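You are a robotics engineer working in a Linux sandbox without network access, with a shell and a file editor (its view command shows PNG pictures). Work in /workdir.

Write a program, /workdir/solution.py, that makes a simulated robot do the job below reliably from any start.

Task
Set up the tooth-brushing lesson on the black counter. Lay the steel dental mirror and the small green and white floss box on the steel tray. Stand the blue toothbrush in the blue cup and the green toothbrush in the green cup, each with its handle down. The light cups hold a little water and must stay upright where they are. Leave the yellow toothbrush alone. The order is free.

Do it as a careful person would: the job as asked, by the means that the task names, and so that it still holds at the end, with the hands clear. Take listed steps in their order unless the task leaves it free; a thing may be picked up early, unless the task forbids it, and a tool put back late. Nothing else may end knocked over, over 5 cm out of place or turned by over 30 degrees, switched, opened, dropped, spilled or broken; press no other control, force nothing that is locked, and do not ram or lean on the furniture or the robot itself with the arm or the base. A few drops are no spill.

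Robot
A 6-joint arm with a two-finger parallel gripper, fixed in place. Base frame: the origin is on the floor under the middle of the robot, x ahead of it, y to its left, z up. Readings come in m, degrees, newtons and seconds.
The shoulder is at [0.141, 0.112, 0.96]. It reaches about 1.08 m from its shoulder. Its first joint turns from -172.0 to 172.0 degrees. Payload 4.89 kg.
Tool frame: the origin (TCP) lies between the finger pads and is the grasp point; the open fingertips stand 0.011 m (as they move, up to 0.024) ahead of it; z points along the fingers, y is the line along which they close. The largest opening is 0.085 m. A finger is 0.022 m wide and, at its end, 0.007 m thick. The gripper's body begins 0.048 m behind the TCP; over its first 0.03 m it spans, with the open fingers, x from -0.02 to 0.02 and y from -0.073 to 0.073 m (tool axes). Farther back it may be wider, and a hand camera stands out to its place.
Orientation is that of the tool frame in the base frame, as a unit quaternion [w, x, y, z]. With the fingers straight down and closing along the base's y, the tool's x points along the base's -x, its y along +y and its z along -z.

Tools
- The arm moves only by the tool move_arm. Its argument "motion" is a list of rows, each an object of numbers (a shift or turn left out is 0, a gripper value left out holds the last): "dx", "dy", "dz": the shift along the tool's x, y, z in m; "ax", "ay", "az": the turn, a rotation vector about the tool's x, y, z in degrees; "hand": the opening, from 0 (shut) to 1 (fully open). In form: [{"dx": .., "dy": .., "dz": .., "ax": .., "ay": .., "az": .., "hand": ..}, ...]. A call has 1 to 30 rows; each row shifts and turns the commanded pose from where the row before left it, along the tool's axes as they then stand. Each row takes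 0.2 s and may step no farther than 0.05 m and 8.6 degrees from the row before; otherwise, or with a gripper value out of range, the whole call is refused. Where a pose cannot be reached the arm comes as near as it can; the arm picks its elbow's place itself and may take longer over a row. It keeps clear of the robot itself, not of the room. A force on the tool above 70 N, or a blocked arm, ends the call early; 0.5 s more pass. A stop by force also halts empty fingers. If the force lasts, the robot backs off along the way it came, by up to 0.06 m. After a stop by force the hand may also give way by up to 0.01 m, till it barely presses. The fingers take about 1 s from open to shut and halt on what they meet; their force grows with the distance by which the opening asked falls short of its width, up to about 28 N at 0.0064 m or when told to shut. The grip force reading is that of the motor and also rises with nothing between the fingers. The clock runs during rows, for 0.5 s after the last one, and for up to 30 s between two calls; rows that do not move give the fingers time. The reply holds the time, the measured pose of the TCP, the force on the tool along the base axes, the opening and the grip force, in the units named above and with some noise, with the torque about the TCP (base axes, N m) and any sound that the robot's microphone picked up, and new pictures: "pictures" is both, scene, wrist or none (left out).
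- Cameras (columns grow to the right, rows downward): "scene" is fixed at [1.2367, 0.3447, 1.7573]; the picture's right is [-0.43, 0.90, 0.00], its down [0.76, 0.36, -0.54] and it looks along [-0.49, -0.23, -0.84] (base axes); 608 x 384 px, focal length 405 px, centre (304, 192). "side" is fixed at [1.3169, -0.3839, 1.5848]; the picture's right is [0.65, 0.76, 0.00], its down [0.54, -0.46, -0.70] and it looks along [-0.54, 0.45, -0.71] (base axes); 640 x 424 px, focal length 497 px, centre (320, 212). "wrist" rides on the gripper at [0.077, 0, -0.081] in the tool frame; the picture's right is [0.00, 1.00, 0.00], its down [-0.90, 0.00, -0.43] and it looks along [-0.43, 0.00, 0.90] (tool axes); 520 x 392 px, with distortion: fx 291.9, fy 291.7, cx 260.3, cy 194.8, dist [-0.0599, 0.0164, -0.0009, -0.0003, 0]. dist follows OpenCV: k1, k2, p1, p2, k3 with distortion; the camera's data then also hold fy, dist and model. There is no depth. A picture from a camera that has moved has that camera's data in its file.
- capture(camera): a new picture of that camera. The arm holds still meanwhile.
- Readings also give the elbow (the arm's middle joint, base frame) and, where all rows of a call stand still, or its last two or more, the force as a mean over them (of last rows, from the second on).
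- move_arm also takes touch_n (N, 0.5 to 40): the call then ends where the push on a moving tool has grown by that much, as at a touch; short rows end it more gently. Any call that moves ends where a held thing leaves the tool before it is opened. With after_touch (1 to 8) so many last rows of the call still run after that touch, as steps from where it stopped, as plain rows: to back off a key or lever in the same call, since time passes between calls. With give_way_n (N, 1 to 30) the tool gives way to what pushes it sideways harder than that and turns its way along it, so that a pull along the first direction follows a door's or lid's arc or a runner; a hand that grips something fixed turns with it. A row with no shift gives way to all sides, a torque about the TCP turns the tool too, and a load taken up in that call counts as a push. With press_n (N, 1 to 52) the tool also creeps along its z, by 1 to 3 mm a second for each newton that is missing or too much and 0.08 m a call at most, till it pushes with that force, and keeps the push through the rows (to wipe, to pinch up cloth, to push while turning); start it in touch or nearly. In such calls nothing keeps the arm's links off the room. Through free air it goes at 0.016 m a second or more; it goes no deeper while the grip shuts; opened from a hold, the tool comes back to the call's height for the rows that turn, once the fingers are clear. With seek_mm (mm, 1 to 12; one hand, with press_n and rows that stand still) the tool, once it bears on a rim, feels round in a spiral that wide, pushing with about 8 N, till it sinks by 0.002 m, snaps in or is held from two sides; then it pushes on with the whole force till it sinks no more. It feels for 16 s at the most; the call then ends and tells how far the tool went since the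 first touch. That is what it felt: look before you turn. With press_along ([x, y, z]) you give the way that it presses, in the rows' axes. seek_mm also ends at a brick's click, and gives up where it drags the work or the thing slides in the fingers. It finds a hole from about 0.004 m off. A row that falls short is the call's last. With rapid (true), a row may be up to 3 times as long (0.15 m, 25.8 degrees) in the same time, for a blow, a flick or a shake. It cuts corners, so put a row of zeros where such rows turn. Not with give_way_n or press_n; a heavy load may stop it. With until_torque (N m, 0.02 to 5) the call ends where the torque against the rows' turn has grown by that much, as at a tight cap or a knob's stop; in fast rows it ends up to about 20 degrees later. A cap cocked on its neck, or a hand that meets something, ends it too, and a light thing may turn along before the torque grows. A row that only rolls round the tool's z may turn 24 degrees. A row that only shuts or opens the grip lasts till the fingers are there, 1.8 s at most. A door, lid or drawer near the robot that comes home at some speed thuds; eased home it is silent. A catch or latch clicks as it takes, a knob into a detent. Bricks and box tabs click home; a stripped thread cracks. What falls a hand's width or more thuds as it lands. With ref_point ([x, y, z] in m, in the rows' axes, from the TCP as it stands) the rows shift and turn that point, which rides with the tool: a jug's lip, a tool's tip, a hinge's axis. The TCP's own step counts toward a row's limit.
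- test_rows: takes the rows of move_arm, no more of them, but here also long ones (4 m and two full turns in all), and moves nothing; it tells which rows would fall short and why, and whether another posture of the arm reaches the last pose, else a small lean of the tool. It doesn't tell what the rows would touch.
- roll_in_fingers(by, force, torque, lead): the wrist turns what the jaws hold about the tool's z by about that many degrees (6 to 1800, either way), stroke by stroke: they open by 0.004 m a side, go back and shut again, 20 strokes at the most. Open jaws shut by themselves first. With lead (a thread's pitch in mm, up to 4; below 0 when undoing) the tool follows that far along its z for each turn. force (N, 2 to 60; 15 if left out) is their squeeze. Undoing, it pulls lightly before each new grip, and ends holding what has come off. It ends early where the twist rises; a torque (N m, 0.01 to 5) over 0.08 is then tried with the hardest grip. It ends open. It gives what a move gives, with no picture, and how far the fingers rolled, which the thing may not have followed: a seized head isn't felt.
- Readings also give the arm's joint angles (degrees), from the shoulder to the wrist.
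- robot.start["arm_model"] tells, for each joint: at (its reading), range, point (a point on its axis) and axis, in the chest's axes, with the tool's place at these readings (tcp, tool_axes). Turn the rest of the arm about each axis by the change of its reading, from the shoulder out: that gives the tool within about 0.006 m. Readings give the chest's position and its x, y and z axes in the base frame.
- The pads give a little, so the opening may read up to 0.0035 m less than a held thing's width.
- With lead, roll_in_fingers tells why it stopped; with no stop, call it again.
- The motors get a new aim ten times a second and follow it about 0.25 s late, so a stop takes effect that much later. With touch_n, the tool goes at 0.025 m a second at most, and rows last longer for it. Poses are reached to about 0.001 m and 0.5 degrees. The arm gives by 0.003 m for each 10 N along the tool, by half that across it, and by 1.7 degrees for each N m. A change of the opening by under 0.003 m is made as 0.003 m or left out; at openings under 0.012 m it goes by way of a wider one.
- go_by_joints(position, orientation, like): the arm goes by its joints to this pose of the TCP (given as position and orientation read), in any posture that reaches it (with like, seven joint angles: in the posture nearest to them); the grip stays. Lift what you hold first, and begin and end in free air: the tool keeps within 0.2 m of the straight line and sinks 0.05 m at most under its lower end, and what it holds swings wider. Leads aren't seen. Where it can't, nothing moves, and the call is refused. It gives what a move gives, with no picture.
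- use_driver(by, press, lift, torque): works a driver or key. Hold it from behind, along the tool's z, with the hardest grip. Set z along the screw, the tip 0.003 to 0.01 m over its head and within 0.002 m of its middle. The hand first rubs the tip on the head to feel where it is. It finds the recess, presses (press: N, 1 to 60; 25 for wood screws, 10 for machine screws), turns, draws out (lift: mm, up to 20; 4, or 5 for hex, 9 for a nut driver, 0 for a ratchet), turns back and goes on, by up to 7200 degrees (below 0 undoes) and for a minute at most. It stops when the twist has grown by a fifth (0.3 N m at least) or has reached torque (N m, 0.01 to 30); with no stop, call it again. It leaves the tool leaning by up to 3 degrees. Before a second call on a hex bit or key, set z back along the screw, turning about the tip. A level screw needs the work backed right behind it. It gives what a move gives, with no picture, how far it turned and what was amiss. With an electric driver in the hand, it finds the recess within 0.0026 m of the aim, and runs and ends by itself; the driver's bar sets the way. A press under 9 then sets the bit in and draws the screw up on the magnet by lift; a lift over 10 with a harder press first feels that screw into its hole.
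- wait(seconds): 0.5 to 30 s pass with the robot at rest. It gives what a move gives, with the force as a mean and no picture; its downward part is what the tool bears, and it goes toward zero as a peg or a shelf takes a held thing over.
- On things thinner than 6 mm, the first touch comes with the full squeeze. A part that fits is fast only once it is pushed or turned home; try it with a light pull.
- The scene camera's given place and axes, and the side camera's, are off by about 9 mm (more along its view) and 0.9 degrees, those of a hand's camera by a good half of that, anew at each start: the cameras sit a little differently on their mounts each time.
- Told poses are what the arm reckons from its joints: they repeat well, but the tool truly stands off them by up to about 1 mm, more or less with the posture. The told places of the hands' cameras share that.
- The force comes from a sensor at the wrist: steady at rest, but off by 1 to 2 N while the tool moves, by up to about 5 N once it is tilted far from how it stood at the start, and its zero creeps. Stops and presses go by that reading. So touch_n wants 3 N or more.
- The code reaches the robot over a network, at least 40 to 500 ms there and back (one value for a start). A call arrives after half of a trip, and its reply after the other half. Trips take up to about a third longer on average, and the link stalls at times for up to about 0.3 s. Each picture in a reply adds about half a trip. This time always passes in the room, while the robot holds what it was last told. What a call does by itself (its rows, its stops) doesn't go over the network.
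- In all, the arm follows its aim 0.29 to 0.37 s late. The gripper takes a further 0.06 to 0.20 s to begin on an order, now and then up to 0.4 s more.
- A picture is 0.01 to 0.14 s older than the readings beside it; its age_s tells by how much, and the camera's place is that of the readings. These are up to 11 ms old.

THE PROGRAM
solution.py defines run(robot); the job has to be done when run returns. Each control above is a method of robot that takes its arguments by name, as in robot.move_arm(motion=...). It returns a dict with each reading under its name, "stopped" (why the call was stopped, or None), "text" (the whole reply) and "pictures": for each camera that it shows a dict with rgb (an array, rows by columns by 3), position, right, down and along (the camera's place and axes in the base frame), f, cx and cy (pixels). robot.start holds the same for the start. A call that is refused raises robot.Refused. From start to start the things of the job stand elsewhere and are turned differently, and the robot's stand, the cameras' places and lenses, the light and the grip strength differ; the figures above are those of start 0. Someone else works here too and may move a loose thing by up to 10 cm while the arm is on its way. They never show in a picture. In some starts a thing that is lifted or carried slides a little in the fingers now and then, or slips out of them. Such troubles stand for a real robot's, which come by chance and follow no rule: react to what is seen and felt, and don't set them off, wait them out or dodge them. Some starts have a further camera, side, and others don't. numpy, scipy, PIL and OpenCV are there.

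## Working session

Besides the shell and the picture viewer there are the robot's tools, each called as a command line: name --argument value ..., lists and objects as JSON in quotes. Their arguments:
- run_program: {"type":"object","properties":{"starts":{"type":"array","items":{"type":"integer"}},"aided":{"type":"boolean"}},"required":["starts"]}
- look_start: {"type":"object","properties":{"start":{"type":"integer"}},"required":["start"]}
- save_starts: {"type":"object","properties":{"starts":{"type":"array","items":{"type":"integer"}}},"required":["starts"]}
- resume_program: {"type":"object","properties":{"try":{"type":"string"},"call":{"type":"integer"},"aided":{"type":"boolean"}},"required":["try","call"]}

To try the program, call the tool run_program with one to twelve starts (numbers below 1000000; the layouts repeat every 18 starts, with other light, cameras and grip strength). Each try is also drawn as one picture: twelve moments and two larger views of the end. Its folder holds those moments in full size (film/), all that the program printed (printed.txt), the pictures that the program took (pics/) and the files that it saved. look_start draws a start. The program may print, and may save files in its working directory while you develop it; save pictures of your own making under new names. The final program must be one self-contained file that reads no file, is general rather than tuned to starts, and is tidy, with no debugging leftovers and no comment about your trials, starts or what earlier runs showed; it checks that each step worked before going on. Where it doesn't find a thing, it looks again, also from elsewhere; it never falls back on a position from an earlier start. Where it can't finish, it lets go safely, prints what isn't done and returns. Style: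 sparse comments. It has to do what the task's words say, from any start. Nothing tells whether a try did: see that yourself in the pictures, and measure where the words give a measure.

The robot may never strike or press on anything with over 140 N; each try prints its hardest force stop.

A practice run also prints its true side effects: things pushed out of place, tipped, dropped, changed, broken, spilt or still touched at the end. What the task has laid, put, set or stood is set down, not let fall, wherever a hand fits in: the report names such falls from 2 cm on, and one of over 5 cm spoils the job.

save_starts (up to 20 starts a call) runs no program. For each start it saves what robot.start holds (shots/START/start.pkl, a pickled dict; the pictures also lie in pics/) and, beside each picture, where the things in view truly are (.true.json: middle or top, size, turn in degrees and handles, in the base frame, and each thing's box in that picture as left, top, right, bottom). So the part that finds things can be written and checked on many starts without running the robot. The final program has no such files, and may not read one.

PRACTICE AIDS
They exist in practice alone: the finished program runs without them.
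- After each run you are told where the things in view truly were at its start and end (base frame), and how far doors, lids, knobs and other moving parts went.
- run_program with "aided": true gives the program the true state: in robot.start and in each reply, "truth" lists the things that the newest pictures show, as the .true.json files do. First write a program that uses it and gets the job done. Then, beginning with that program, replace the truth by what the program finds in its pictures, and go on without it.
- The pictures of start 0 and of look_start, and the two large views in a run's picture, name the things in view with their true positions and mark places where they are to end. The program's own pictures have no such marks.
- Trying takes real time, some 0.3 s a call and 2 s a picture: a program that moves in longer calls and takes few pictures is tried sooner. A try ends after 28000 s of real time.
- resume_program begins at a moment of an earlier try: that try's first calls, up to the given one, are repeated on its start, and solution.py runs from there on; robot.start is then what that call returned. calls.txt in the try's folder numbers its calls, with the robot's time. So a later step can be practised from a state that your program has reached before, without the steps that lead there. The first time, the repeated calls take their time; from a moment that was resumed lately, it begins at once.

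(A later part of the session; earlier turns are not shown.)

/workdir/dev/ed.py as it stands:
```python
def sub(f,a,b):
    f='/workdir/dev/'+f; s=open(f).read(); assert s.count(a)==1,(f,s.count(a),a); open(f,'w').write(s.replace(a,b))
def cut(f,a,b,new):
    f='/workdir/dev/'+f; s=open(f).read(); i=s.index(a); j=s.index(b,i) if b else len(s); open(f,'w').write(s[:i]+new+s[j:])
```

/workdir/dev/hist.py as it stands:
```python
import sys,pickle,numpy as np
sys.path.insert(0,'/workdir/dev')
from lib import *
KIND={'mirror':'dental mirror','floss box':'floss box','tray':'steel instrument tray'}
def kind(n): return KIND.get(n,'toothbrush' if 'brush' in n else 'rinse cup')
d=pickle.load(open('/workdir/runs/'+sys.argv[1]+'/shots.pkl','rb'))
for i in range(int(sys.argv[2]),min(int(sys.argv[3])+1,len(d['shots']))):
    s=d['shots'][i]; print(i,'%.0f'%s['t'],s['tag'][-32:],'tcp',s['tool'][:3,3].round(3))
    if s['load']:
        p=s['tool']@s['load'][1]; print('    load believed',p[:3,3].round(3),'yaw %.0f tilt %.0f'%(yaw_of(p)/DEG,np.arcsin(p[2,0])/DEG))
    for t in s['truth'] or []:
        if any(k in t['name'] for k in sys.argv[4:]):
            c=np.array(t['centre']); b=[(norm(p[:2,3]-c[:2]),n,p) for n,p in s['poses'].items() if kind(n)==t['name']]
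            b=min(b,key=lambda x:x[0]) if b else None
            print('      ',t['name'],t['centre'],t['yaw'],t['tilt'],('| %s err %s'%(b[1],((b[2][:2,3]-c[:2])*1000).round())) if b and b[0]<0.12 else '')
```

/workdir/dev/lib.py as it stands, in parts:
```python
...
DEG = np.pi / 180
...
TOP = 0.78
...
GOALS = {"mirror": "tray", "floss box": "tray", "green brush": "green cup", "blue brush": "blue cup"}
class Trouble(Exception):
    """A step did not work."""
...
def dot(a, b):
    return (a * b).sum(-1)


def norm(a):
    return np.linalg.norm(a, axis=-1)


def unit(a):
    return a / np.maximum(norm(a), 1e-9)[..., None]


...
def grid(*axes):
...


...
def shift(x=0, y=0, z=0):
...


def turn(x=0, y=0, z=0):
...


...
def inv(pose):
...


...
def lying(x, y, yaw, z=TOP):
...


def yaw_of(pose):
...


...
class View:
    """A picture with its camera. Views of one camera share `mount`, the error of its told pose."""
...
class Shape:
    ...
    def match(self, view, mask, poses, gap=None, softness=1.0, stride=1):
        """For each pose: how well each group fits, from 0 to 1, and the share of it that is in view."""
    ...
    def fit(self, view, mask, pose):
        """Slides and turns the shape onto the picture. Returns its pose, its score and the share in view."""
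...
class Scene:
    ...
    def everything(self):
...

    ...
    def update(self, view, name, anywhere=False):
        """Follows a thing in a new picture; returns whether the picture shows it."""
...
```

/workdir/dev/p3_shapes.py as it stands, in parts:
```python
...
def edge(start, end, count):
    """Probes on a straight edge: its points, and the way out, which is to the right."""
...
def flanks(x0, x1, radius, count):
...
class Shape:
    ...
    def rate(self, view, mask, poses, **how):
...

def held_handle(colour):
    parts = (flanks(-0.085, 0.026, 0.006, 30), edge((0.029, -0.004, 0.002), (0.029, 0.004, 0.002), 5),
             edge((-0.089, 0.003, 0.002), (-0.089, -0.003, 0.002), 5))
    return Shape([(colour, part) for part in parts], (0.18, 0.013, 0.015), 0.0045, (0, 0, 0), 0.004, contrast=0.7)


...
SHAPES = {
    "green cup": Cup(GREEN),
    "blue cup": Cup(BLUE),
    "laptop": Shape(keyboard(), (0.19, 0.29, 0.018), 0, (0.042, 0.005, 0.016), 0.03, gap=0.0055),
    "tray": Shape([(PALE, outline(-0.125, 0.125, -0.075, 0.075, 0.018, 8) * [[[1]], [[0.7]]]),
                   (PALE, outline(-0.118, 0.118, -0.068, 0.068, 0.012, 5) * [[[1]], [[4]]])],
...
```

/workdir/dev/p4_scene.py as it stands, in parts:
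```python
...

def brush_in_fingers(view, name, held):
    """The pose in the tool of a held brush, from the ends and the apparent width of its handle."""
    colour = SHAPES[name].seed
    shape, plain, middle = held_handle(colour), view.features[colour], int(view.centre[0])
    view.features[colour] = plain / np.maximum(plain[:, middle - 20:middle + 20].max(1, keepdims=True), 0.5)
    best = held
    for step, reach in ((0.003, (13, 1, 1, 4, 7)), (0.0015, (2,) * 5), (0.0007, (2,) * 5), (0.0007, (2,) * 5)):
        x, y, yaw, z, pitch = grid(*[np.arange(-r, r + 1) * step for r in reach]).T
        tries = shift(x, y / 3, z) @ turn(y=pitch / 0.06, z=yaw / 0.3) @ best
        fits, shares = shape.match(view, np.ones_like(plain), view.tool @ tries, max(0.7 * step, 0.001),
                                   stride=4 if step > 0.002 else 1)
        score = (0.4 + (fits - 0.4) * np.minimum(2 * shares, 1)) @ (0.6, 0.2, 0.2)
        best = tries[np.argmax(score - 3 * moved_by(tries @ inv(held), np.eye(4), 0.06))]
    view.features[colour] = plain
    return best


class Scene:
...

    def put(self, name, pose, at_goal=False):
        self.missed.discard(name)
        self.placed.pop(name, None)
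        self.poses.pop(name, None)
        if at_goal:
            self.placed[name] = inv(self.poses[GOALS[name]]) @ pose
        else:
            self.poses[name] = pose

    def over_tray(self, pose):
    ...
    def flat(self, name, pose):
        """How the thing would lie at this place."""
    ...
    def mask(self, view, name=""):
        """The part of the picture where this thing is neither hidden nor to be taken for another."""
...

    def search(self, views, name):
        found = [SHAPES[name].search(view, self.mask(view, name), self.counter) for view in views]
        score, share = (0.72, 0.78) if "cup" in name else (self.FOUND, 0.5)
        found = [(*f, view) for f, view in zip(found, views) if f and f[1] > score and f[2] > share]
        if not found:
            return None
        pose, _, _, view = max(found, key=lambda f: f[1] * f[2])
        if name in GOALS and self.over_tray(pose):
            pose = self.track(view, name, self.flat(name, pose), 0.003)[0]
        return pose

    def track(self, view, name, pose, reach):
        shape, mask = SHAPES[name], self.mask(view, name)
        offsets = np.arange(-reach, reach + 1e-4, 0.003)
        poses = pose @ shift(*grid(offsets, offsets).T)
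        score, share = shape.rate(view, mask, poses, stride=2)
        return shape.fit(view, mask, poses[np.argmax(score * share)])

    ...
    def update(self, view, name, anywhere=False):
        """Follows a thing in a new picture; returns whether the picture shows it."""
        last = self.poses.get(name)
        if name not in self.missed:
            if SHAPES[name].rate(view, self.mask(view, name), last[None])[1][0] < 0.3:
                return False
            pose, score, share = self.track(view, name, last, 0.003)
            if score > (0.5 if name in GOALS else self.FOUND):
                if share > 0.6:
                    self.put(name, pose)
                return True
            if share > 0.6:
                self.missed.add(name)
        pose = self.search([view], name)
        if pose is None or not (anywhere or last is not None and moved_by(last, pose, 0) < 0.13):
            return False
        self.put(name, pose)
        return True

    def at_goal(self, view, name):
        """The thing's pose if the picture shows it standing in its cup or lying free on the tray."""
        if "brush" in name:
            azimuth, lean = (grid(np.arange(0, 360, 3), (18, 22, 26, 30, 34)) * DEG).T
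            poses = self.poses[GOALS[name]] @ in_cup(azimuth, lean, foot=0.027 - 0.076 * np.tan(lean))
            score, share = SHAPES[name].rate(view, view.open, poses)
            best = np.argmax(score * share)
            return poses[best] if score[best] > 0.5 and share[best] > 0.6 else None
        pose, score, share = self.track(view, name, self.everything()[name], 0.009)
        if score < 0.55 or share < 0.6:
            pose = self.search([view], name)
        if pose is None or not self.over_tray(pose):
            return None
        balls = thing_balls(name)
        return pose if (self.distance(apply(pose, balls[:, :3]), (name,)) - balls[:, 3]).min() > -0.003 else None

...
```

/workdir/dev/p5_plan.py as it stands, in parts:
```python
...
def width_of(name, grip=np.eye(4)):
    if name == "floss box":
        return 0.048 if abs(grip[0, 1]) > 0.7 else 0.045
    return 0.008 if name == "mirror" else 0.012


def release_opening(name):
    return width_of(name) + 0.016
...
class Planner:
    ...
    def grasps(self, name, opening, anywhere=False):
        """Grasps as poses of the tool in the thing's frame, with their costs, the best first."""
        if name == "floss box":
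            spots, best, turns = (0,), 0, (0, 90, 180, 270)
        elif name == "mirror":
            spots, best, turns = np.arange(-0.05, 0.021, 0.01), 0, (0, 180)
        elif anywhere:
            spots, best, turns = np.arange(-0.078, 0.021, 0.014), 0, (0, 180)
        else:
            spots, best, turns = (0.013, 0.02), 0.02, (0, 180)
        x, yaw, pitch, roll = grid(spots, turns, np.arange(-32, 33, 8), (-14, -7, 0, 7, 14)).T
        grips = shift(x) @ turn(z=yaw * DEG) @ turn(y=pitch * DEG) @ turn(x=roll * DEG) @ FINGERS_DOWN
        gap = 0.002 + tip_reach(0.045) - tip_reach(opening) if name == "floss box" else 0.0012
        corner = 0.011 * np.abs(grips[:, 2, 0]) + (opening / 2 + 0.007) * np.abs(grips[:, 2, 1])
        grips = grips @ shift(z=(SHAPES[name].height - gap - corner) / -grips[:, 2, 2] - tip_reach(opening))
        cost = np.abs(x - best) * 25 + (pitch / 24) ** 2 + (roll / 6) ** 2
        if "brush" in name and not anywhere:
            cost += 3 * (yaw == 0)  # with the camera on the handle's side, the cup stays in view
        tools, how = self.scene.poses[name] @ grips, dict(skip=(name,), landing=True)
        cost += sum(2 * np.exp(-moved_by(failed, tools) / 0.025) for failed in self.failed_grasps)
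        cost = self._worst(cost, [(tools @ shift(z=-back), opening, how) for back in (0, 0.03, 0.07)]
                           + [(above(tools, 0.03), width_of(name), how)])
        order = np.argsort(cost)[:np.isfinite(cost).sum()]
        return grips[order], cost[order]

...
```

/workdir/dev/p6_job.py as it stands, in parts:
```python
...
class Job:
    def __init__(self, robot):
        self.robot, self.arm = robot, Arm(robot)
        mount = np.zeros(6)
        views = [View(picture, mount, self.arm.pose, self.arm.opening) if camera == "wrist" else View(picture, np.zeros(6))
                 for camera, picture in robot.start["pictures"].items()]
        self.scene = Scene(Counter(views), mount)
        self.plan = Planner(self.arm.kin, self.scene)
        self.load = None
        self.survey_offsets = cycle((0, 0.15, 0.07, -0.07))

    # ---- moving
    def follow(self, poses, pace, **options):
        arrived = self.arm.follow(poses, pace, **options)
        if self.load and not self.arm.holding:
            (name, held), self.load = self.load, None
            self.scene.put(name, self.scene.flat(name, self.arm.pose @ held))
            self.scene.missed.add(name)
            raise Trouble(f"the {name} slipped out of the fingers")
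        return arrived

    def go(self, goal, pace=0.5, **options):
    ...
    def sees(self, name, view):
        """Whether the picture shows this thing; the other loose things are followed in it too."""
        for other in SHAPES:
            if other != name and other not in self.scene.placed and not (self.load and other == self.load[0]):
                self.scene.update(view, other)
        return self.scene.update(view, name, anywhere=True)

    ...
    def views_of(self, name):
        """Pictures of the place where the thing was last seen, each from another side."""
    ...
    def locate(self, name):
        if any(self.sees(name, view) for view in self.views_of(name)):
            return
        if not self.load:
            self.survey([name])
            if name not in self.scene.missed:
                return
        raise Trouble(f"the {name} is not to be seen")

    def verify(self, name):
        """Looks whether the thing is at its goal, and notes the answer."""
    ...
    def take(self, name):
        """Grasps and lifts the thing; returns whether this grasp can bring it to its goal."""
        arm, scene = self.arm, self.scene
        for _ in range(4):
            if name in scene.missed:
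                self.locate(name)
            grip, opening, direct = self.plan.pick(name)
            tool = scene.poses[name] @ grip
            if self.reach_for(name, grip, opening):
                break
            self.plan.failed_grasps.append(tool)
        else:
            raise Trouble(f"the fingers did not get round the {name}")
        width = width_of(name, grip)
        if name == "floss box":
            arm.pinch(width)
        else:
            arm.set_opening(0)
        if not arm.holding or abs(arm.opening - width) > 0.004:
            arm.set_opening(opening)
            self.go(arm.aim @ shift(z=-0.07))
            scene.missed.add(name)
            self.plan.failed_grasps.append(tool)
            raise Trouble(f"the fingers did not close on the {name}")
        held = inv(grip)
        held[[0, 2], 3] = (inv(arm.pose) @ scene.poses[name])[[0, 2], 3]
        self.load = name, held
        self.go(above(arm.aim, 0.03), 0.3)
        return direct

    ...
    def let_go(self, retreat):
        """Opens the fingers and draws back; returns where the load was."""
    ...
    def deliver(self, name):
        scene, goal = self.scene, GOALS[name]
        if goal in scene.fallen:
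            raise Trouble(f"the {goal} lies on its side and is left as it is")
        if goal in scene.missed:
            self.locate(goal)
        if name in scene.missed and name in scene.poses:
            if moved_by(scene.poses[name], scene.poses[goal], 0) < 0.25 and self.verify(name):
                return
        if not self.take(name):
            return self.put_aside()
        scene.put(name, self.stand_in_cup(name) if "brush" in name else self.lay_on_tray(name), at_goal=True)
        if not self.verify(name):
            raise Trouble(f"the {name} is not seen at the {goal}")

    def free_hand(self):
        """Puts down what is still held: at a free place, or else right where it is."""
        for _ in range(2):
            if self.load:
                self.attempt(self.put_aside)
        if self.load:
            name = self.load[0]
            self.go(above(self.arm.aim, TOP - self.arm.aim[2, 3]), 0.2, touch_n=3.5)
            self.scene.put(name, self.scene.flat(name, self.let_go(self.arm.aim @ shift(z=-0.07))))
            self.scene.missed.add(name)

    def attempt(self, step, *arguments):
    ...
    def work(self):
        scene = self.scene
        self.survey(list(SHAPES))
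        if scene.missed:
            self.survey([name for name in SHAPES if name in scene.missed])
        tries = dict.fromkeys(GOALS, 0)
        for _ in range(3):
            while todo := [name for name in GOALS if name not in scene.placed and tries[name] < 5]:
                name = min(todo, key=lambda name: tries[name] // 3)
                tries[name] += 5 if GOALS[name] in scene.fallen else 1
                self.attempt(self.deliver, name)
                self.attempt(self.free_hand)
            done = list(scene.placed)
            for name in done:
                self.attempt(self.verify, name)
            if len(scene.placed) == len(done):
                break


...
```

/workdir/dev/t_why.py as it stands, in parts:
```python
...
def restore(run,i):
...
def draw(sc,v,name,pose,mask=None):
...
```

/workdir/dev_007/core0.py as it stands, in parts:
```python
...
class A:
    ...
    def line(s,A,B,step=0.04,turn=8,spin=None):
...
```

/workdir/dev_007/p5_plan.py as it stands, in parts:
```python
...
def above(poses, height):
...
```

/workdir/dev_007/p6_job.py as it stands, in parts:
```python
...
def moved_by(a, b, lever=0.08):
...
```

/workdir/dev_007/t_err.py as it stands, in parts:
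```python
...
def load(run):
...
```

View /workdir/v/a.png

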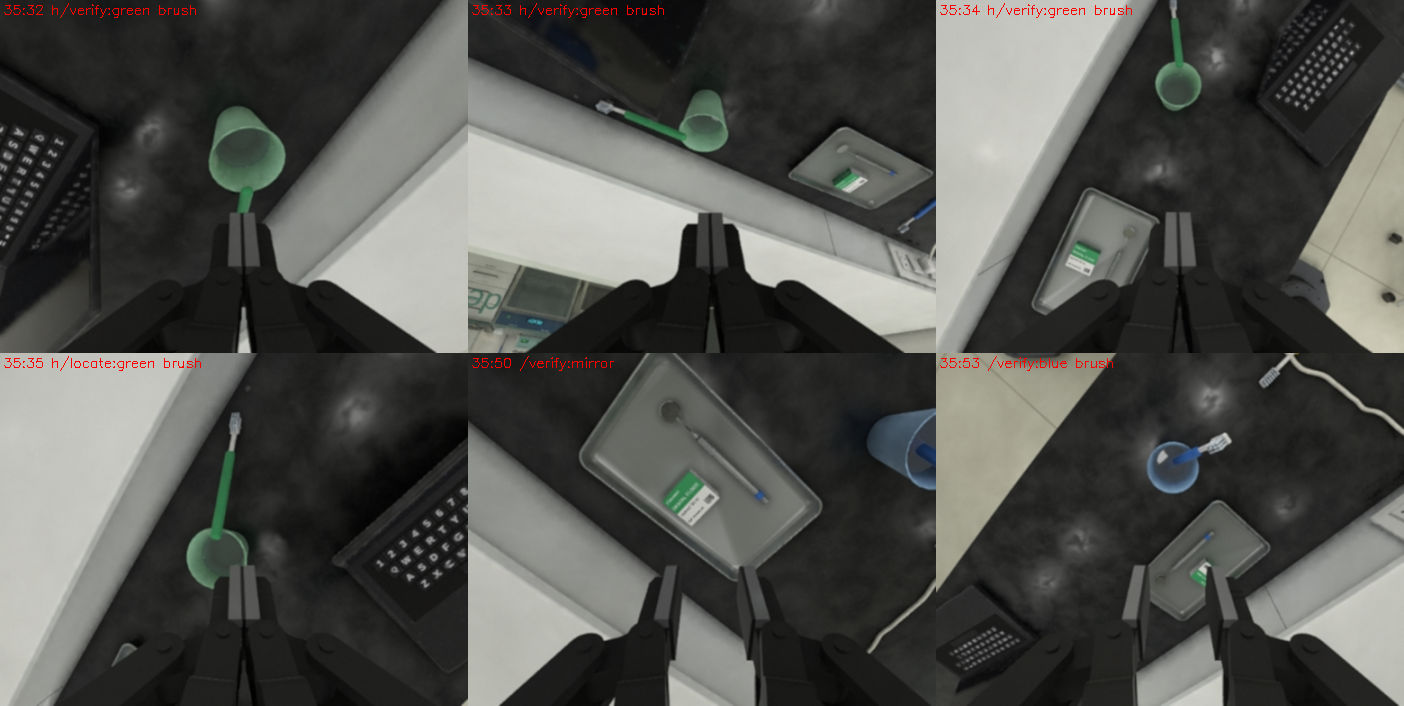

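```bash
cd /workdir/dev; python3 hist.py 019_start31 26 36 tray | grep -v load | cut -c1-120; python3 hist.py 017_start44 11 18 tray | grep -v load | cut -c1-120; python3 t_why.py 019_start31 26 tray 019_start31 29 tray 017_start44 12 tray 017_start44 14 tray 019_start21 16 tray 019_start21 17 tray
```

```text
26 171 p:green brush/face_cup:green cup tcp [ 0.786 -0.267  0.953]
       steel instrument tray [0.88, 0.092, 0.789] 0.0 0 | tray err [1. 1.]
27 174 n brush/stand_in_cup:green brush tcp [ 0.674 -0.109  1.008]
       steel instrument tray [0.88, 0.092, 0.789] 0.0 0 | tray err [1. 1.]
28 180 n brush/stand_in_cup:green brush tcp [ 0.674 -0.113  0.904]
       steel instrument tray [0.88, 0.092, 0.789] 0.0 0 | tray err [1. 1.]
29 187 r:green brush/verify:green brush tcp [ 0.674 -0.117  1.   ]
       steel instrument tray [0.88, 0.092, 0.789] 0.0 0 | tray err [1. 1.]
30 191 r:green brush/verify:green brush tcp [ 0.675 -0.12   1.14 ]
       steel instrument tray [0.88, 0.092, 0.789] 0.0 0 | tray err [-51.  48.]
31 198 _for:blue brush/stays:blue brush tcp [0.867 0.418 0.877]
       steel instrument tray [0.88, 0.092, 0.789] 0.0 0 | tray err [-51.  48.]
32 205 _for:blue brush/stays:blue brush tcp [0.866 0.439 0.809]
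       steel instrument tray [0.88, 0.092, 0.789] 0.0 0 | tray err [-51.  48.]
33 219 ver:blue brush/verify:blue brush tcp [0.686 0.274 0.999]
       steel instrument tray [0.88, 0.092, 0.789] 0.0 0 | tray err [-51.  48.]
34 223 ver:blue brush/verify:blue brush tcp [0.682 0.28  1.139]
       steel instrument tray [0.88, 0.092, 0.789] 0.0 0 | tray err [-51.  51.]
35 227 ver:blue brush/verify:blue brush tcp [0.753 0.124 1.162]
       steel instrument tray [0.88, 0.092, 0.789] 0.0 0 | tray err [-1.  3.]
36 230 ake:blue brush/locate:blue brush tcp [0.791 0.318 1.004]
       steel instrument tray [0.88, 0.092, 0.789] 0.0 0 | tray err [-1.  3.]
11 81 /deliver:mirror/verify:mirror tcp [ 0.966 -0.107  0.995]
       steel instrument tray [0.993, -0.144, 0.789] -89.0 0 | tray err [-1.  0.]
12 87 ch_for:floss box/stays:floss box tcp [ 0.711 -0.029  0.874]
       steel instrument tray [0.993, -0.144, 0.789] -89.0 0 | tray err [-1.  0.]
13 96 ch_for:floss box/stays:floss box tcp [ 0.727 -0.037  0.807]
       steel instrument tray [0.993, -0.144, 0.789] -89.0 0 | tray err [-1.  0.]
14 105 ay_on_tray:floss box/locate:tray tcp [ 0.908 -0.176  0.999]
       steel instrument tray [0.993, -0.144, 0.789] -89.0 0 | tray err [-1.  0.]
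15 110 lay_on_tray:floss box/stays:tray tcp [ 1.012 -0.151  0.88 ]
       steel instrument tray [0.993, -0.144, 0.789] -89.0 0 | tray err [-2. -8.]
16 123 liver:floss box/verify:floss box tcp [ 0.946 -0.144  0.996]
       steel instrument tray [0.993, -0.144, 0.789] -89.0 0 | tray err [-2. -8.]
17 129 or:green brush/stays:green brush tcp [ 0.771 -0.351  0.874]
       steel instrument tray [0.993, -0.144, 0.789] -89.0 0 | tray err [ -1. -13.]
18 138 or:green brush/stays:green brush tcp [ 0.756 -0.363  0.806]
       steel instrument tray [0.993, -0.144, 0.789] -89.0 0 | tray err [ -1. -13.]
019_start31 26 tray believed [0.46 0.36 0.69 0.65]
  tracked 0.55 0.7 [0.44 0.7  0.72 0.7 ] moved [16.7 -5.7  0. ]
  search (array([0.41, 1.  ]), array([54.3, 44.7,  0. ]))
019_start31 29 tray believed [0.86 0.98 0.44 0.45]
  tracked 0.97 0.44 [0.99 0.95 0.44 0.45] moved [-2.2 -3.   0. ]
  search (array([0.79, 0.54]), array([-52. ,  46.7,   0. ]))
017_start44 12 tray believed [0.19 0.36 0.69 0.7 ]
  tracked 0.44 0.69 [0.53 0.37 0.69 0.7 ] moved [-6.1  2.9  0. ]
  search (array([0.38, 0.65]), array([43. , 42.6,  0. ]))
017_start44 14 tray believed [1.   1.   0.53 0.45]
  tracked 0.99 0.47 [1.   0.99 0.53 0.45] moved [-1.2 -0.8  0. ]
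  search (array([0.91, 0.52]), array([-1.2, -8.4,  0. ]))
019_start21 16 tray believed [1.   1.   0.38 0.25]
  tracked 1.0 0.36 [1.   1.   0.41 0.35] moved [ -0.8 -14.5   0. ]
  search (array([1.  , 0.36]), array([ 2.6, 30.8,  0. ]))
019_start21 17 tray believed [1.   1.   0.44 0.45]
  tracked 1.0 0.44 [1.   1.   0.44 0.45] moved [0.3 0.2 0. ]
  search (array([0.76, 0.61]), array([ 0. , -7.7,  0. ]))
```

View /workdir/v/a.png

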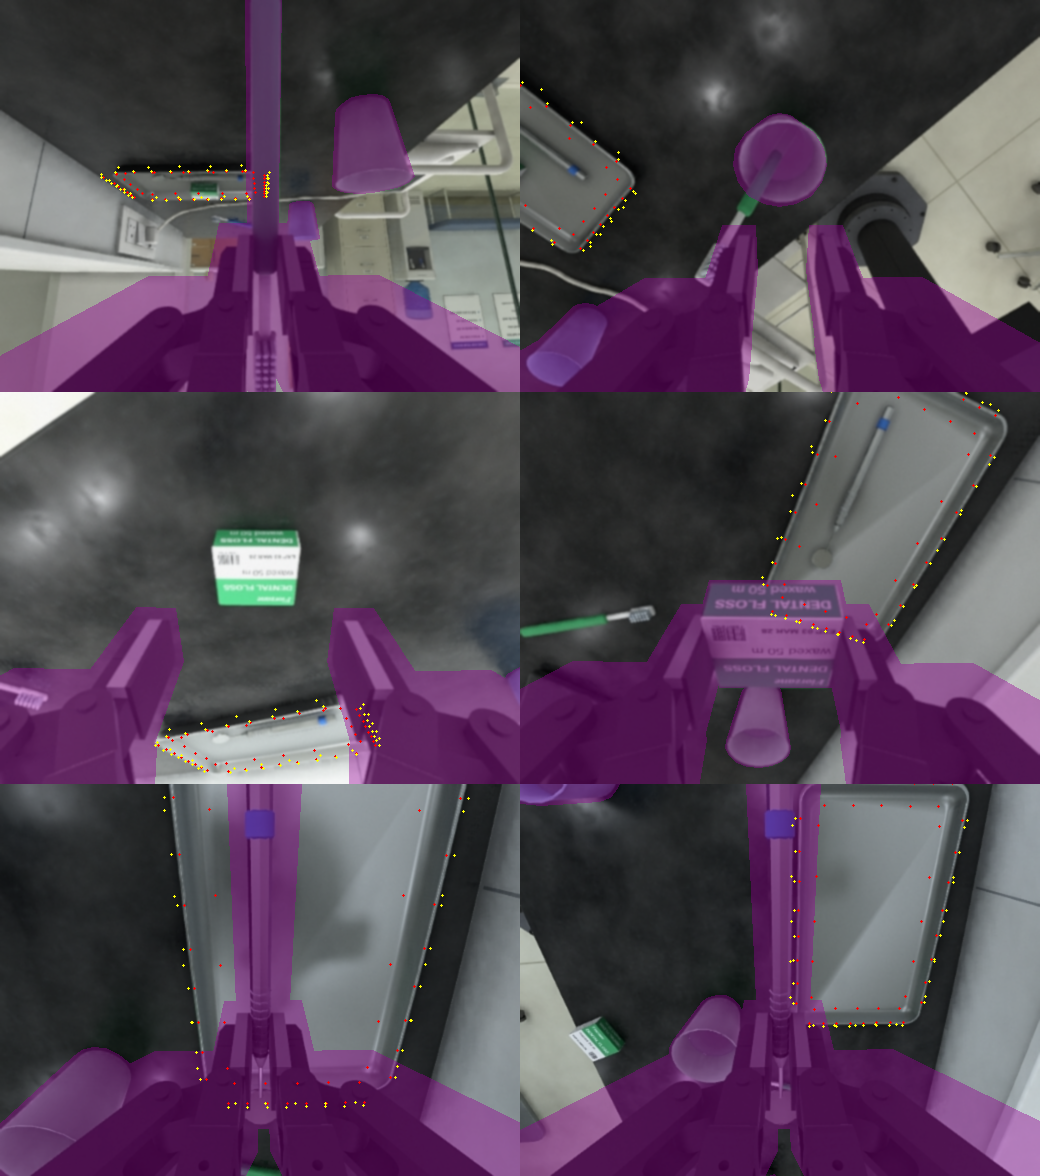

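```bash
cd /workdir/dev; cp -r /workdir/dev /workdir/dev_bak_019 2>/dev/null; cat ed.py; python3 - <<'E'
from ed import *
sub('p3_shapes.py','''def held_handle(colour):
    parts = (flanks(-0.085, 0.026, 0.006, 30), edge((0.029, -0.004, 0.002), (0.029, 0.004, 0.002), 5),
             edge((-0.089, 0.003, 0.002), (-0.089, -0.003, 0.002), 5))
''','''def held_handle(colour, width):
    parts = (flanks(-0.085, 0.026, width / 2, 30), edge((0.029, -width / 3, 0.002), (0.029, width / 3, 0.002), 5),
             edge((-0.089, width / 4, 0.002), (-0.089, -width / 4, 0.002), 5))
''')
sub('p4_scene.py','def brush_in_fingers(view, name, held):','def brush_in_fingers(view, name, held, width):')
sub('p4_scene.py','held_handle(colour), view','held_handle(colour, width), view')
sub('p6_job.py','brush_in_fingers(view, name, held)','brush_in_fingers(view, name, held, 0.012 if self.arm.opening > 0.0105 else 0.009)')
sub('p4_scene.py','''    def put(self, name, pose, at_goal=False):
''','''    def put(self, name, pose, at_goal=False):
        if name == "tray" and dot(pose[:3, 0], self.poses.get(name, pose)[:3, 0]) < 0:
            pose = pose @ turn(z=np.pi)  # it looks the same either way round
''')
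sub('p4_scene.py','(0.72, 0.78) if "cup" in name else','(0.72, 0.78) if name in GOALS.values() else')
cut('p4_scene.py','''        last = self.poses.get(name)
        if name not in self.missed:''','''        pose = self.search([view], name)
        if pose is None or not (anywhere''','''        last, known = self.poses.get(name), name not in self.missed
        if last is not None and SHAPES[name].rate(view, self.mask(view, name), last[None])[1][0] > 0.3:
            pose, score, share = self.track(view, name, last, 0.003)
            if score > (0.5 if known and name in GOALS else self.FOUND):
                self.put(name, pose if share > 0.6 else last)
                return True
            if share > 0.6:
                self.missed.add(name)
        elif known:
            return False
''')
sub('p4_scene.py','''    def at_goal(self, view, name):''','''    def prop_up(self, views, eye, name):
        """Refits a rod that may lie partly on another thing. Seen from `eye`, it keeps its line."""
        shape, pose = SHAPES[name], self.poses[name]
        ray = unit(eye - pose[:3, 3])
        rise, slide, swing = grid(np.arange(-0.06, 0.1, 0.002), np.arange(-0.02, 0.021, 0.004), np.arange(-1, 1, 0.025)).T
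        axis = unit(pose[:3, 0] + swing[:, None] * ray)
        middle = pose[:3, 3] + rise[:, None] * ray + slide[:, None] * axis
        low, high = (middle[:, 2] - TOP + side * np.abs(axis[:, 2]) * shape.size[0] / 2 for side in (-1, 1))
        axis, middle, high = (values[(low > 0) & (low < 0.026)] for values in (axis, middle, high))
        poses = lying(*middle.T[:2], np.arctan2(axis[:, 1], axis[:, 0]), middle[:, 2]) @ turn(y=-np.arcsin(axis[:, 2]))
        score = sum(np.prod(shape.rate(view, self.mask(view, name), poses, softness=2), 0) for view in views)
        best = np.argmax(score - 2 * high)
        self.put(name, poses[best] if high[best] > 0.016 else self.flat(name, poses[best]))

    def at_goal(self, view, name):''')
E
cd ..; sh build.sh; sed -n '/def update/,/def prop_up/p' dev/p4_scene.py; cat dev/t_ins.py | head -40; cat dev/t_up.py
```

```text
def sub(f,a,b):
    f='/workdir/dev/'+f; s=open(f).read(); assert s.count(a)==1,(f,s.count(a),a); open(f,'w').write(s.replace(a,b))
def cut(f,a,b,new):
    f='/workdir/dev/'+f; s=open(f).read(); i=s.index(a); j=s.index(b,i) if b else len(s); open(f,'w').write(s[:i]+new+s[j:])
    def update(self, view, name, anywhere=False):
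        """Follows a thing in a new picture; returns whether the picture shows it."""
        last, known = self.poses.get(name), name not in self.missed
        if last is not None and SHAPES[name].rate(view, self.mask(view, name), last[None])[1][0] > 0.3:
            pose, score, share = self.track(view, name, last, 0.003)
            if score > (0.5 if known and name in GOALS else self.FOUND):
                self.put(name, pose if share > 0.6 else last)
                return True
            if share > 0.6:
                self.missed.add(name)
        elif known:
            return False
        pose = self.search([view], name)
        if pose is None or not (anywhere or last is not None and moved_by(last, pose, 0) < 0.13):
            return False
        self.put(name, pose)
        return True

    def prop_up(self, views, eye, name):
from t_err import *
for run in sorted(glob.glob('/workdir/runs/'+sys.argv[1])):
    run=run.split('/')[-1]; d=load(run)
    for i,s in enumerate(d['shots']):
        if s['load'] and s['tag'].split('/')[-1].startswith('stand_in') and 'stand_in' in d['shots'][i-1]['tag'].split('/')[-1] and (i+1==len(d['shots']) or not d['shots'][i+1]['load']):
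            name,held=s['load']; cup=GOALS[name]; c=s['poses'][cup][:3,3]+[0,0,.04]
            T=[true(d['shots'][k],cup,c) for k in (i-2,i,i+1)]; t=true(s,name,(s['tool']@held)[:3,3])
            if not t: print(run,i,'no truth'); continue
            tp=shift(*t['centre'])@turn(z=t['yaw']*DEG)@turn(y=-t['tilt']*DEG)@shift(z=-0.003); b=s['tool']@held
            c0=np.array(T[0]['centre'])-[0,0,.04]; ax=lying(*c0[:2],yaw_of(b))
            tip=lambda p:((inv(ax)@p@shift(-0.09))[:3,3]*1000).round().astype(int)
            print(run[9:],i,name[:2],'Hh'[int(held[0,0]>0)],'tip true',tip(tp),'believed',tip(b),'tilt',t['tilt'],'cup',[x and (((inv(ax)@shift(*x['centre']))[:2,3]*1000).round().astype(int).tolist(),x['tilt']) for x in T[1:]])
import glob
from t_why import *
def sv(run,k=0):
    d=pickle.load(open('/workdir/runs/'+run+'/shots.pkl','rb'))
    sh=[s for s in d['shots'] if s['tag'].endswith('survey')][8*k:8*k+8]
    m=np.zeros(6); V=[View(s['pic'],m,s['tool'],s['opening']) for s in sh]
    S=Scene(Counter(V),m); S.survey(V,list(SHAPES)); return S,V
if __name__=='__main__':
  from multiprocessing import Pool
  def f(a):
    S,V=sv(*a); o=str(a)
    for n in ('green cup','blue cup'):
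        if n in S.poses:
            r=np.array([np.ravel(SHAPES[n].rate(v,v.open,S.poses[n][None])) for v in V]); o+=' %s %s'%(n[0],r[r[:,1]>0.8,0].round(2))
    return o
  jobs=[(r.split('/')[-1],0) for r in sorted(glob.glob('/workdir/runs/00[89]_*'))]+[('009_start0',k) for k in (1,2,3)]
  print('\n'.join(Pool(4).map(f,jobs)))
```

```bash
cd /workdir/dev; python3 - <<'E'
from ed import *
cut('p6_job.py','''        for other in SHAPES:
            if other != name and other not in self.scene.placed''','''        return self.scene.update(view, name, anywhere=True)''','''        for other, pose in list(self.scene.poses.items()):
            if other != name and not (self.load and other == self.load[0]) and unit(view.eye - pose[:3, 3])[2] > 0.45:
                self.scene.update(view, other)
''')
sub('p6_job.py','''        if any(self.sees(name, view) for view in self.views_of(name)):
            return
        if not self.load:
''','''        views, eye, rod = [], None, SHAPES[name].rod
        for view in self.views_of(name):
            views.append(view)
            if self.sees(name, view):
                eye = view.eye
                if not rod:
                    return
        if eye is not None:
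            return self.scene.prop_up(views, eye, name)
        if not self.load:
''')
sub('p6_job.py','''            if name == "floss box":
                touched = not self.go(tool, 0.05, touch_n=4)
            else:
                touched = not self.go(above(tool, -0.005), 0.05, touch_n=4)
            self.go(above(arm.pose, 0.0012) if touched else tool)
''','''            depth = 0.005 if SHAPES[name].rod else 0
            if not self.go(above(tool, -depth), 0.05, touch_n=4) or depth:
                self.go(above(arm.pose, 0.0012))
''')
sub('p6_job.py','''        for _ in range(4):
            if name in scene.missed:
                self.locate(name)
''','''        for attempt in range(4):
            if name in scene.missed or attempt == 2:
                self.locate(name)
''')
sub('p6_job.py','''            self.go(arm.aim @ shift(z=-0.07))
            scene.missed.add(name)
''','''            self.go(arm.aim @ shift(z=-0.07))
''')
sub('p6_job.py','''        self.load = None
        self.survey_offsets''','''        self.load = None
        self.slipped = set()
        self.survey_offsets''')
sub('p6_job.py','''            self.scene.missed.add(name)
            raise Trouble(f"the {name} slipped''','''            self.slipped.add(name)
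            raise Trouble(f"the {name} slipped''')
sub('p6_job.py','''        if name in scene.missed and name in scene.poses:
            if moved_by(scene.poses[name], scene.poses[goal], 0) < 0.25 and self.verify(name):
                return
''','''        lay_again = goal == "tray" and name in self.slipped  # even if it fell onto the tray
        self.slipped.discard(name)
        if name in scene.missed and name in scene.poses and not lay_again:
            if moved_by(scene.poses[name], scene.poses[goal], 0) < 0.2 and self.verify(name):
                return
''')
sub('p6_job.py','''            self.scene.put(name, self.scene.flat(name, self.let_go(self.arm.aim @ shift(z=-0.07))))
            self.scene.missed.add(name)
''','''            self.scene.put(name, self.scene.flat(name, self.let_go(self.arm.aim @ shift(z=-0.07))))
''')
sub('p6_job.py','''                self.attempt(self.free_hand)
''','''                self.attempt(self.free_hand)
                if name not in scene.placed:
                    scene.missed.add(name)
''')
sub('p5_plan.py','''                           + [(above(tools, 0.03), width_of(name), how)])''','''                           + [(above(tools, height), width_of(name), how) for height in (0, 0.03)])''')
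E
cd ..; sh build.sh; cd dev; cat > t_prop.py <<'E'
from t_why import *
import time
KIND={'mirror':'dental mirror'}
def truth(s,name,p):
    c=[t for t in s['truth'] if t['name']==KIND.get(name,'toothbrush')]
    return min(c,key=lambda t:norm(np.array(t['centre'])-p[:3,3])) if c else None
def test(run,idx,name):
    sc,_,s=restore(run,idx[0]); views=[]; eye=None; sc.placed.pop(name,None)
    if name not in sc.poses: sc.poses[name]=restore(run,idx[0])[0].everything()[name]
    sc.missed.add(name); seen=''
    for i in idx:
        s=restore(run,i)[2]; v=View(s['pic'],sc.mount,s['tool'],s['opening']); views.append(v)
        ok=sc.update(v,name,True); seen+='ny'[ok]
        if ok: eye=v.eye; s0=s
    if eye is None: print(run,idx,name,'not seen'); return
    f=sc.poses[name]; t0=time.time(); sc.prop_up(views,eye,name); p=sc.poses[name]; t=truth(s0,name,p)
    print(run,idx,name,seen,'true',t['centre'],t['yaw'],t['tilt'],'| flat err',((f[:3,3]-t['centre'])*1000).round(),'new err',((p[:3,3]-t['centre'])*1000).round(),'yaw %.0f pitch %.0f'%(yaw_of(p)/DEG,np.arcsin(p[2,0])/DEG),'%.1fs'%(time.time()-t0))
if __name__=='__main__':
    test('019_start29',(10,11,12),'mirror'); test('019_start29',(11,12,13),'mirror'); test('019_start35',(33,34,35),'green brush')
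    import glob
    for r in sorted(glob.glob('/workdir/runs/019_*')):
        d=pickle.load(open(r+'/shots.pkl','rb'))['shots']
        for i,s in enumerate(d):
            tag=s['tag'].split('/')[-1]
            if tag.startswith('locate') and ('brush' in tag or 'mirror' in tag) and 'verify' in d[i-1]['tag']:
                test(r.split('/')[-1],(i-2,i-1,i),tag.split(':')[1])
E
OMP_NUM_THREADS=1 python3 t_prop.py
```

```text
019_start29 (10, 11, 12) mirror yyy true [0.743, 0.012, 0.798] 162.0 13 | flat err [128. -34. -14.] new err [123. -44.  10.] yaw -20 pitch -6 0.3s
019_start29 (11, 12, 13) mirror yyy true [0.742, 0.013, 0.798] 162.0 12 | flat err [122. -38. -14.] new err [123. -41.   1.] yaw -20 pitch -7 0.3s
019_start35 (33, 34, 35) green brush nyy true [0.992, -0.492, 0.83] -59.0 29 | flat err [  8.   8. -45.] new err [-1.  1. -1.] yaw -58 pitch -29 0.2s
019_start19 (18, 19, 20) green brush yyy true [0.718, -0.333, 0.787] 12.0 0 | flat err [-1. -1. -3.] new err [-1. -1. -3.] yaw 12 pitch 0 0.2s
019_start21 (11, 12, 13) mirror yyy true [0.845, 0.025, 0.784] 92.0 0 | flat err [-0. -1.  0.] new err [ 0. -1.  0.] yaw 92 pitch 0 0.2s
019_start21 (33, 34, 35) green brush yyy true [0.684, -0.168, 0.786] 94.0 90 | flat err [-4. -1. -2.] new err [-4. -1. -2.] yaw 94 pitch 0 0.2s
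019_start21 (46, 47, 48) blue brush yny true [0.824, 0.266, 0.788] 68.0 90 | flat err [ 1. -3. -4.] new err [ 2. -3. -4.] yaw 67 pitch 0 0.2s
019_start24 (24, 25, 26) green brush yyy true [0.733, -0.257, 0.787] 35.0 0 | flat err [-2.  1. -3.] new err [-2.  1. -3.] yaw 35 pitch 0 0.2s
019_start24 (38, 39, 40) blue brush yyy true [0.708, 0.338, 0.79] 123.0 90 | flat err [-2. -2. -6.] new err [-5. -2. -6.] yaw 124 pitch 0 0.2s
019_start29 (11, 12, 13) mirror yyy true [0.742, 0.013, 0.798] 162.0 12 | flat err [122. -38. -14.] new err [123. -41.   1.] yaw -20 pitch -7 0.2s
019_start29 (28, 29, 30) green brush yyy true [0.864, -0.325, 0.786] -30.0 90 | flat err [ 1.  4. -2.] new err [ 2.  4. -2.] yaw -30 pitch 0 0.2s
019_start29 (61, 62, 63) blue brush yyy true [0.943, -0.016, 0.795] 36.0 175 | flat err [  0.  -2. -11.] new err [ 2. -0.  3.] yaw 36 pitch -4 0.2s
019_start31 (34, 35, 36) blue brush yyy true [0.79, 0.314, 0.786] 0.0 90 | flat err [ 1.  3. -2.] new err [ 1.  4. -2.] yaw 0 pitch 0 0.2s
019_start35 (11, 12, 13) mirror nny true [0.698, -0.127, 0.802] 81.0 0 | flat err [  1.   5. -18.] new err [  0.   5. -18.] yaw 81 pitch 0 0.3s
019_start35 (33, 34, 35) green brush nyy true [0.992, -0.492, 0.83] -59.0 29 | flat err [  8.   8. -45.] new err [-1.  1. -1.] yaw -58 pitch -29 0.2s
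019_start35 (40, 41, 42) blue brush yyy true [0.661, -0.035, 0.787] 105.0 0 | flat err [ 1.  0. -3.] new err [ 1.  0. -3.] yaw 105 pitch 0 0.2s
```

```bash
cd /workdir/dev; cat > /tmp/a.py <<'E'
import sys; sys.path.insert(0,'/workdir/dev')
from t_why import *
ims=[]
for i in (11,12,13,14):
    sc,v,s=restore('019_start29',i); m=sc.mask(v,'mirror'); sh=SHAPES['mirror']
    f=sh.search(v,m,sc.counter)
    t=[t for t in s['truth'] if 'mirror' in t['name']][0]
    tp=shift(*t['centre'])@turn(z=t['yaw']*DEG)
    print(i,'believed',sc.poses['mirror'][:3,3].round(3),round(yaw_of(sc.poses['mirror'])/DEG),'search',f[0][:3,3].round(3),round(yaw_of(f[0])/DEG),np.round(f[1:],2),np.round(sh.match(v,m,f[0][None])[0],2))
    g=sh.fit(v,m,sc.flat('mirror',tp)); print('   flat at truth',g[0][:3,3].round(3),np.round(g[1:],2),np.round(sh.match(v,m,g[0][None])[0],2))
    ims.append(draw(sc,v,'mirror',f[0]))
cv2.imwrite('/workdir/v/a.png',np.vstack([np.hstack(ims[:2]),np.hstack(ims[2:])]))
E
python3 /tmp/a.py
```

```text
11 believed [ 0.873 -0.019  0.784] -13 search [0.737 0.012 0.784] 163 [0.88 1.  ] [[0.99 0.99 0.9  0.68]]
   flat at truth [0.737 0.012 0.784] [0.88 1.  ] [[0.99 0.99 0.9  0.68]]
12 believed [ 0.864 -0.023  0.784] -14 search [0.746 0.018 0.784] 168 [0.95 1.  ] [[0.99 0.99 0.89 0.95]]
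   flat at truth [0.746 0.018 0.784] [0.95 1.  ] [[0.99 0.99 0.89 0.95]]
13 believed [ 0.871 -0.022  0.784] -23 search [0.739 0.017 0.784] 165 [0.97 0.53] [[0.99 0.99 0.89 1.  ]]
   flat at truth [0.738 0.017 0.784] [0.96 0.53] [[0.99 0.99 0.88 1.  ]]
14 believed [0.739 0.017 0.784] 165 search [0.769 0.007 0.784] 160 [0.85 1.  ] [[0.99 0.83 0.93 0.69]]
   flat at truth [0.743 0.016 0.784] [0.19 1.  ] [[0.01 0.01 0.97 0.91]]
```

View /workdir/v/a.png

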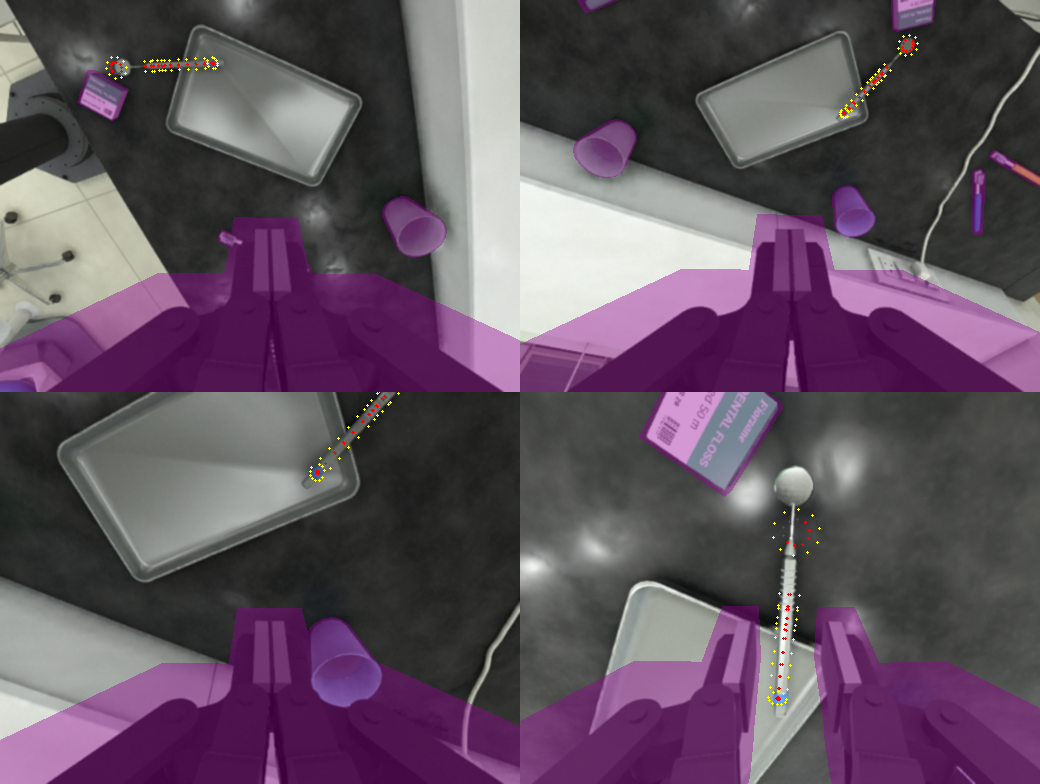

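```bash
cd /workdir/dev; python3 - <<'E'
from ed import *
cut('p4_scene.py','    def search(self, views, name):','    def track(self','''    def best_match(self, views, name):
        """The thing's pose and the view that shows it best, or None for both."""
        found = [SHAPES[name].search(view, self.mask(view, name), self.counter) for view in views]
        score, share = (0.72, 0.78) if name in GOALS.values() else (self.FOUND, 0.5)
        found = [(*f, view) for f, view in zip(found, views) if f and f[1] > score and f[2] > share]
        pose, _, _, view = max(found, key=lambda f: f[1] * f[2], default=[None] * 4)
        return pose, view

    def search(self, views, name):
        pose, view = self.best_match(views, name)
        if pose is not None and name in GOALS and self.over_tray(pose):
            pose = self.track(view, name, self.flat(name, pose), 0.003)[0]
        return pose

''')
sub('p4_scene.py','''    def prop_up(self, views, eye, name):
        """Refits a rod that may lie partly on another thing. Seen from `eye`, it keeps its line."""
        shape, pose = SHAPES[name], self.poses[name]
        ray = unit(eye - pose[:3, 3])
''','''    def triangulate(self, views, name):
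        """Finds a rod that may lie partly on another thing; in the best view it keeps its line."""
        shape, (pose, view) = SHAPES[name], self.best_match(views, name)
        if pose is None:
            return False
        ray = unit(view.eye - pose[:3, 3])
''')
sub('p4_scene.py','''else self.flat(name, poses[best]))
''','''else self.flat(name, poses[best]))
        return True
''')
sub('p6_job.py','''        views, eye, rod = [], None, SHAPES[name].rod
        for view in self.views_of(name):
            views.append(view)
            if self.sees(name, view):
                eye = view.eye
                if not rod:
                    return
        if eye is not None:
            return self.scene.prop_up(views, eye, name)
''','''        views, rod = [], SHAPES[name].rod
        for view in self.views_of(name):
            views.append(view)
            if self.sees(name, view) and not rod:
                return
        if rod and self.scene.triangulate(views, name):
            return
''')
s=open('t_prop.py').read().replace('sc.prop_up(views,eye,name)','sc.triangulate(views,name)'); open('t_prop.py','w').write(s)
E
cd ..; sh build.sh; cd dev; OMP_NUM_THREADS=1 python3 t_prop.py; cat > t_side.py <<'E'
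from t_why import *
import glob
for r in sorted(glob.glob('/workdir/runs/0[01]*')):
    try: d=pickle.load(open(r+'/shots.pkl','rb'))['shots']
    except Exception: continue
    held=None
    for i,s in enumerate(d):
        if not(s['load'] and 'brush' in s['load'][0] and s['opening']<0.0105): held=None; continue
        name=s['load'][0]
        if held is None: held=s['load'][1]
        if not s['truth'] or 'locate' in s['tag'].split('/')[-1]: continue
        v=View(s['pic'],s['mount'],s['tool'],s['opening'])
        c=[t for t in s['truth'] if t['name']=='toothbrush' and norm(np.array(t['centre'])-s['tool'][:3,3])<0.08]
        if not c: continue
        tc=(inv(s['tool'])@shift(*c[0]['centre']))[:3,3]; o=''
        for w in (0.012,0.010,0.009,0.008):
            h=brush_in_fingers(v,name,held,w); o+=' | %s'%((held@shift(-.09)-h@shift(-.09))[:3,3]*-1000).round().astype(int)
        print(r[-11:],i,'open',s['opening'],'centre true-held',((tc-held[:3,3])*1000).round().astype(int),o)
E
OMP_NUM_THREADS=1 python3 t_side.py | head -50
```

```text
019_start29 (10, 11, 12) mirror yyy true [0.743, 0.012, 0.798] 162.0 13 | flat err [128. -34. -14.] new err [ 2. -1.  2.] yaw 161 pitch -14 0.5s
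019_start29 (11, 12, 13) mirror yyy true [0.742, 0.013, 0.798] 162.0 12 | flat err [122. -38. -14.] new err [-1. -1.  2.] yaw 162 pitch -13 0.4s
019_start35 (33, 34, 35) green brush nyy true [0.992, -0.492, 0.83] -59.0 29 | flat err [  8.   8. -45.] new err [-1.  1. -3.] yaw -59 pitch -26 0.5s
019_start19 (18, 19, 20) green brush yyy true [0.718, -0.333, 0.787] 12.0 0 | flat err [-1. -1. -3.] new err [-1. -1. -3.] yaw 12 pitch 0 0.5s
019_start21 (11, 12, 13) mirror yyy true [0.845, 0.025, 0.784] 92.0 0 | flat err [-0. -1.  0.] new err [-0. -1.  0.] yaw 92 pitch 0 0.3s
019_start21 (33, 34, 35) green brush yyy true [0.684, -0.168, 0.786] 94.0 90 | flat err [-4. -1. -2.] new err [-3. -2. -2.] yaw 93 pitch 0 0.4s
019_start21 (46, 47, 48) blue brush yny true [0.824, 0.266, 0.788] 68.0 90 | flat err [ 1. -3. -4.] new err [ 2. -3. -4.] yaw 68 pitch 0 0.4s
019_start24 (24, 25, 26) green brush yyy true [0.733, -0.257, 0.787] 35.0 0 | flat err [-2.  1. -3.] new err [-2.  1. -3.] yaw 35 pitch 0 0.4s
019_start24 (38, 39, 40) blue brush yyy true [0.708, 0.338, 0.79] 123.0 90 | flat err [-2. -2. -6.] new err [-4. -4.  6.] yaw 123 pitch 3 0.5s
019_start29 (11, 12, 13) mirror yyy true [0.742, 0.013, 0.798] 162.0 12 | flat err [122. -38. -14.] new err [-1. -1.  2.] yaw 162 pitch -13 0.4s
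019_start29 (28, 29, 30) green brush yyy true [0.864, -0.325, 0.786] -30.0 90 | flat err [ 1.  4. -2.] new err [ 2.  3. -2.] yaw -30 pitch 0 0.4s
019_start29 (61, 62, 63) blue brush yyy true [0.943, -0.016, 0.795] 36.0 175 | flat err [  0.  -2. -11.] new err [ 1. -2.  3.] yaw 37 pitch 0 0.4s
019_start31 (34, 35, 36) blue brush yyy true [0.79, 0.314, 0.786] 0.0 90 | flat err [ 1.  3. -2.] new err [-0.  5.  4.] yaw 1 pitch 4 0.5s
019_start35 (11, 12, 13) mirror nny true [0.698, -0.127, 0.802] 81.0 0 | flat err [  1.   5. -18.] new err [  0.   5. -18.] yaw 81 pitch 0 0.4s
019_start35 (33, 34, 35) green brush nyy true [0.992, -0.492, 0.83] -59.0 29 | flat err [  8.   8. -45.] new err [-1.  1. -3.] yaw -59 pitch -26 0.5s
019_start35 (40, 41, 42) blue brush yyy true [0.661, -0.035, 0.787] 105.0 0 | flat err [ 1.  0. -3.] new err [ 0. -1. -3.] yaw 105 pitch 0 0.5sTraceback (most recent call last):
  File "/workdir/dev/t_side.py", line 8, in <module>
    if not(s['load'] and 'brush' in s['load'][0] and s['opening']<0.0105): held=None; continue
           ~^^^^^^^^
KeyError: 'load'
```

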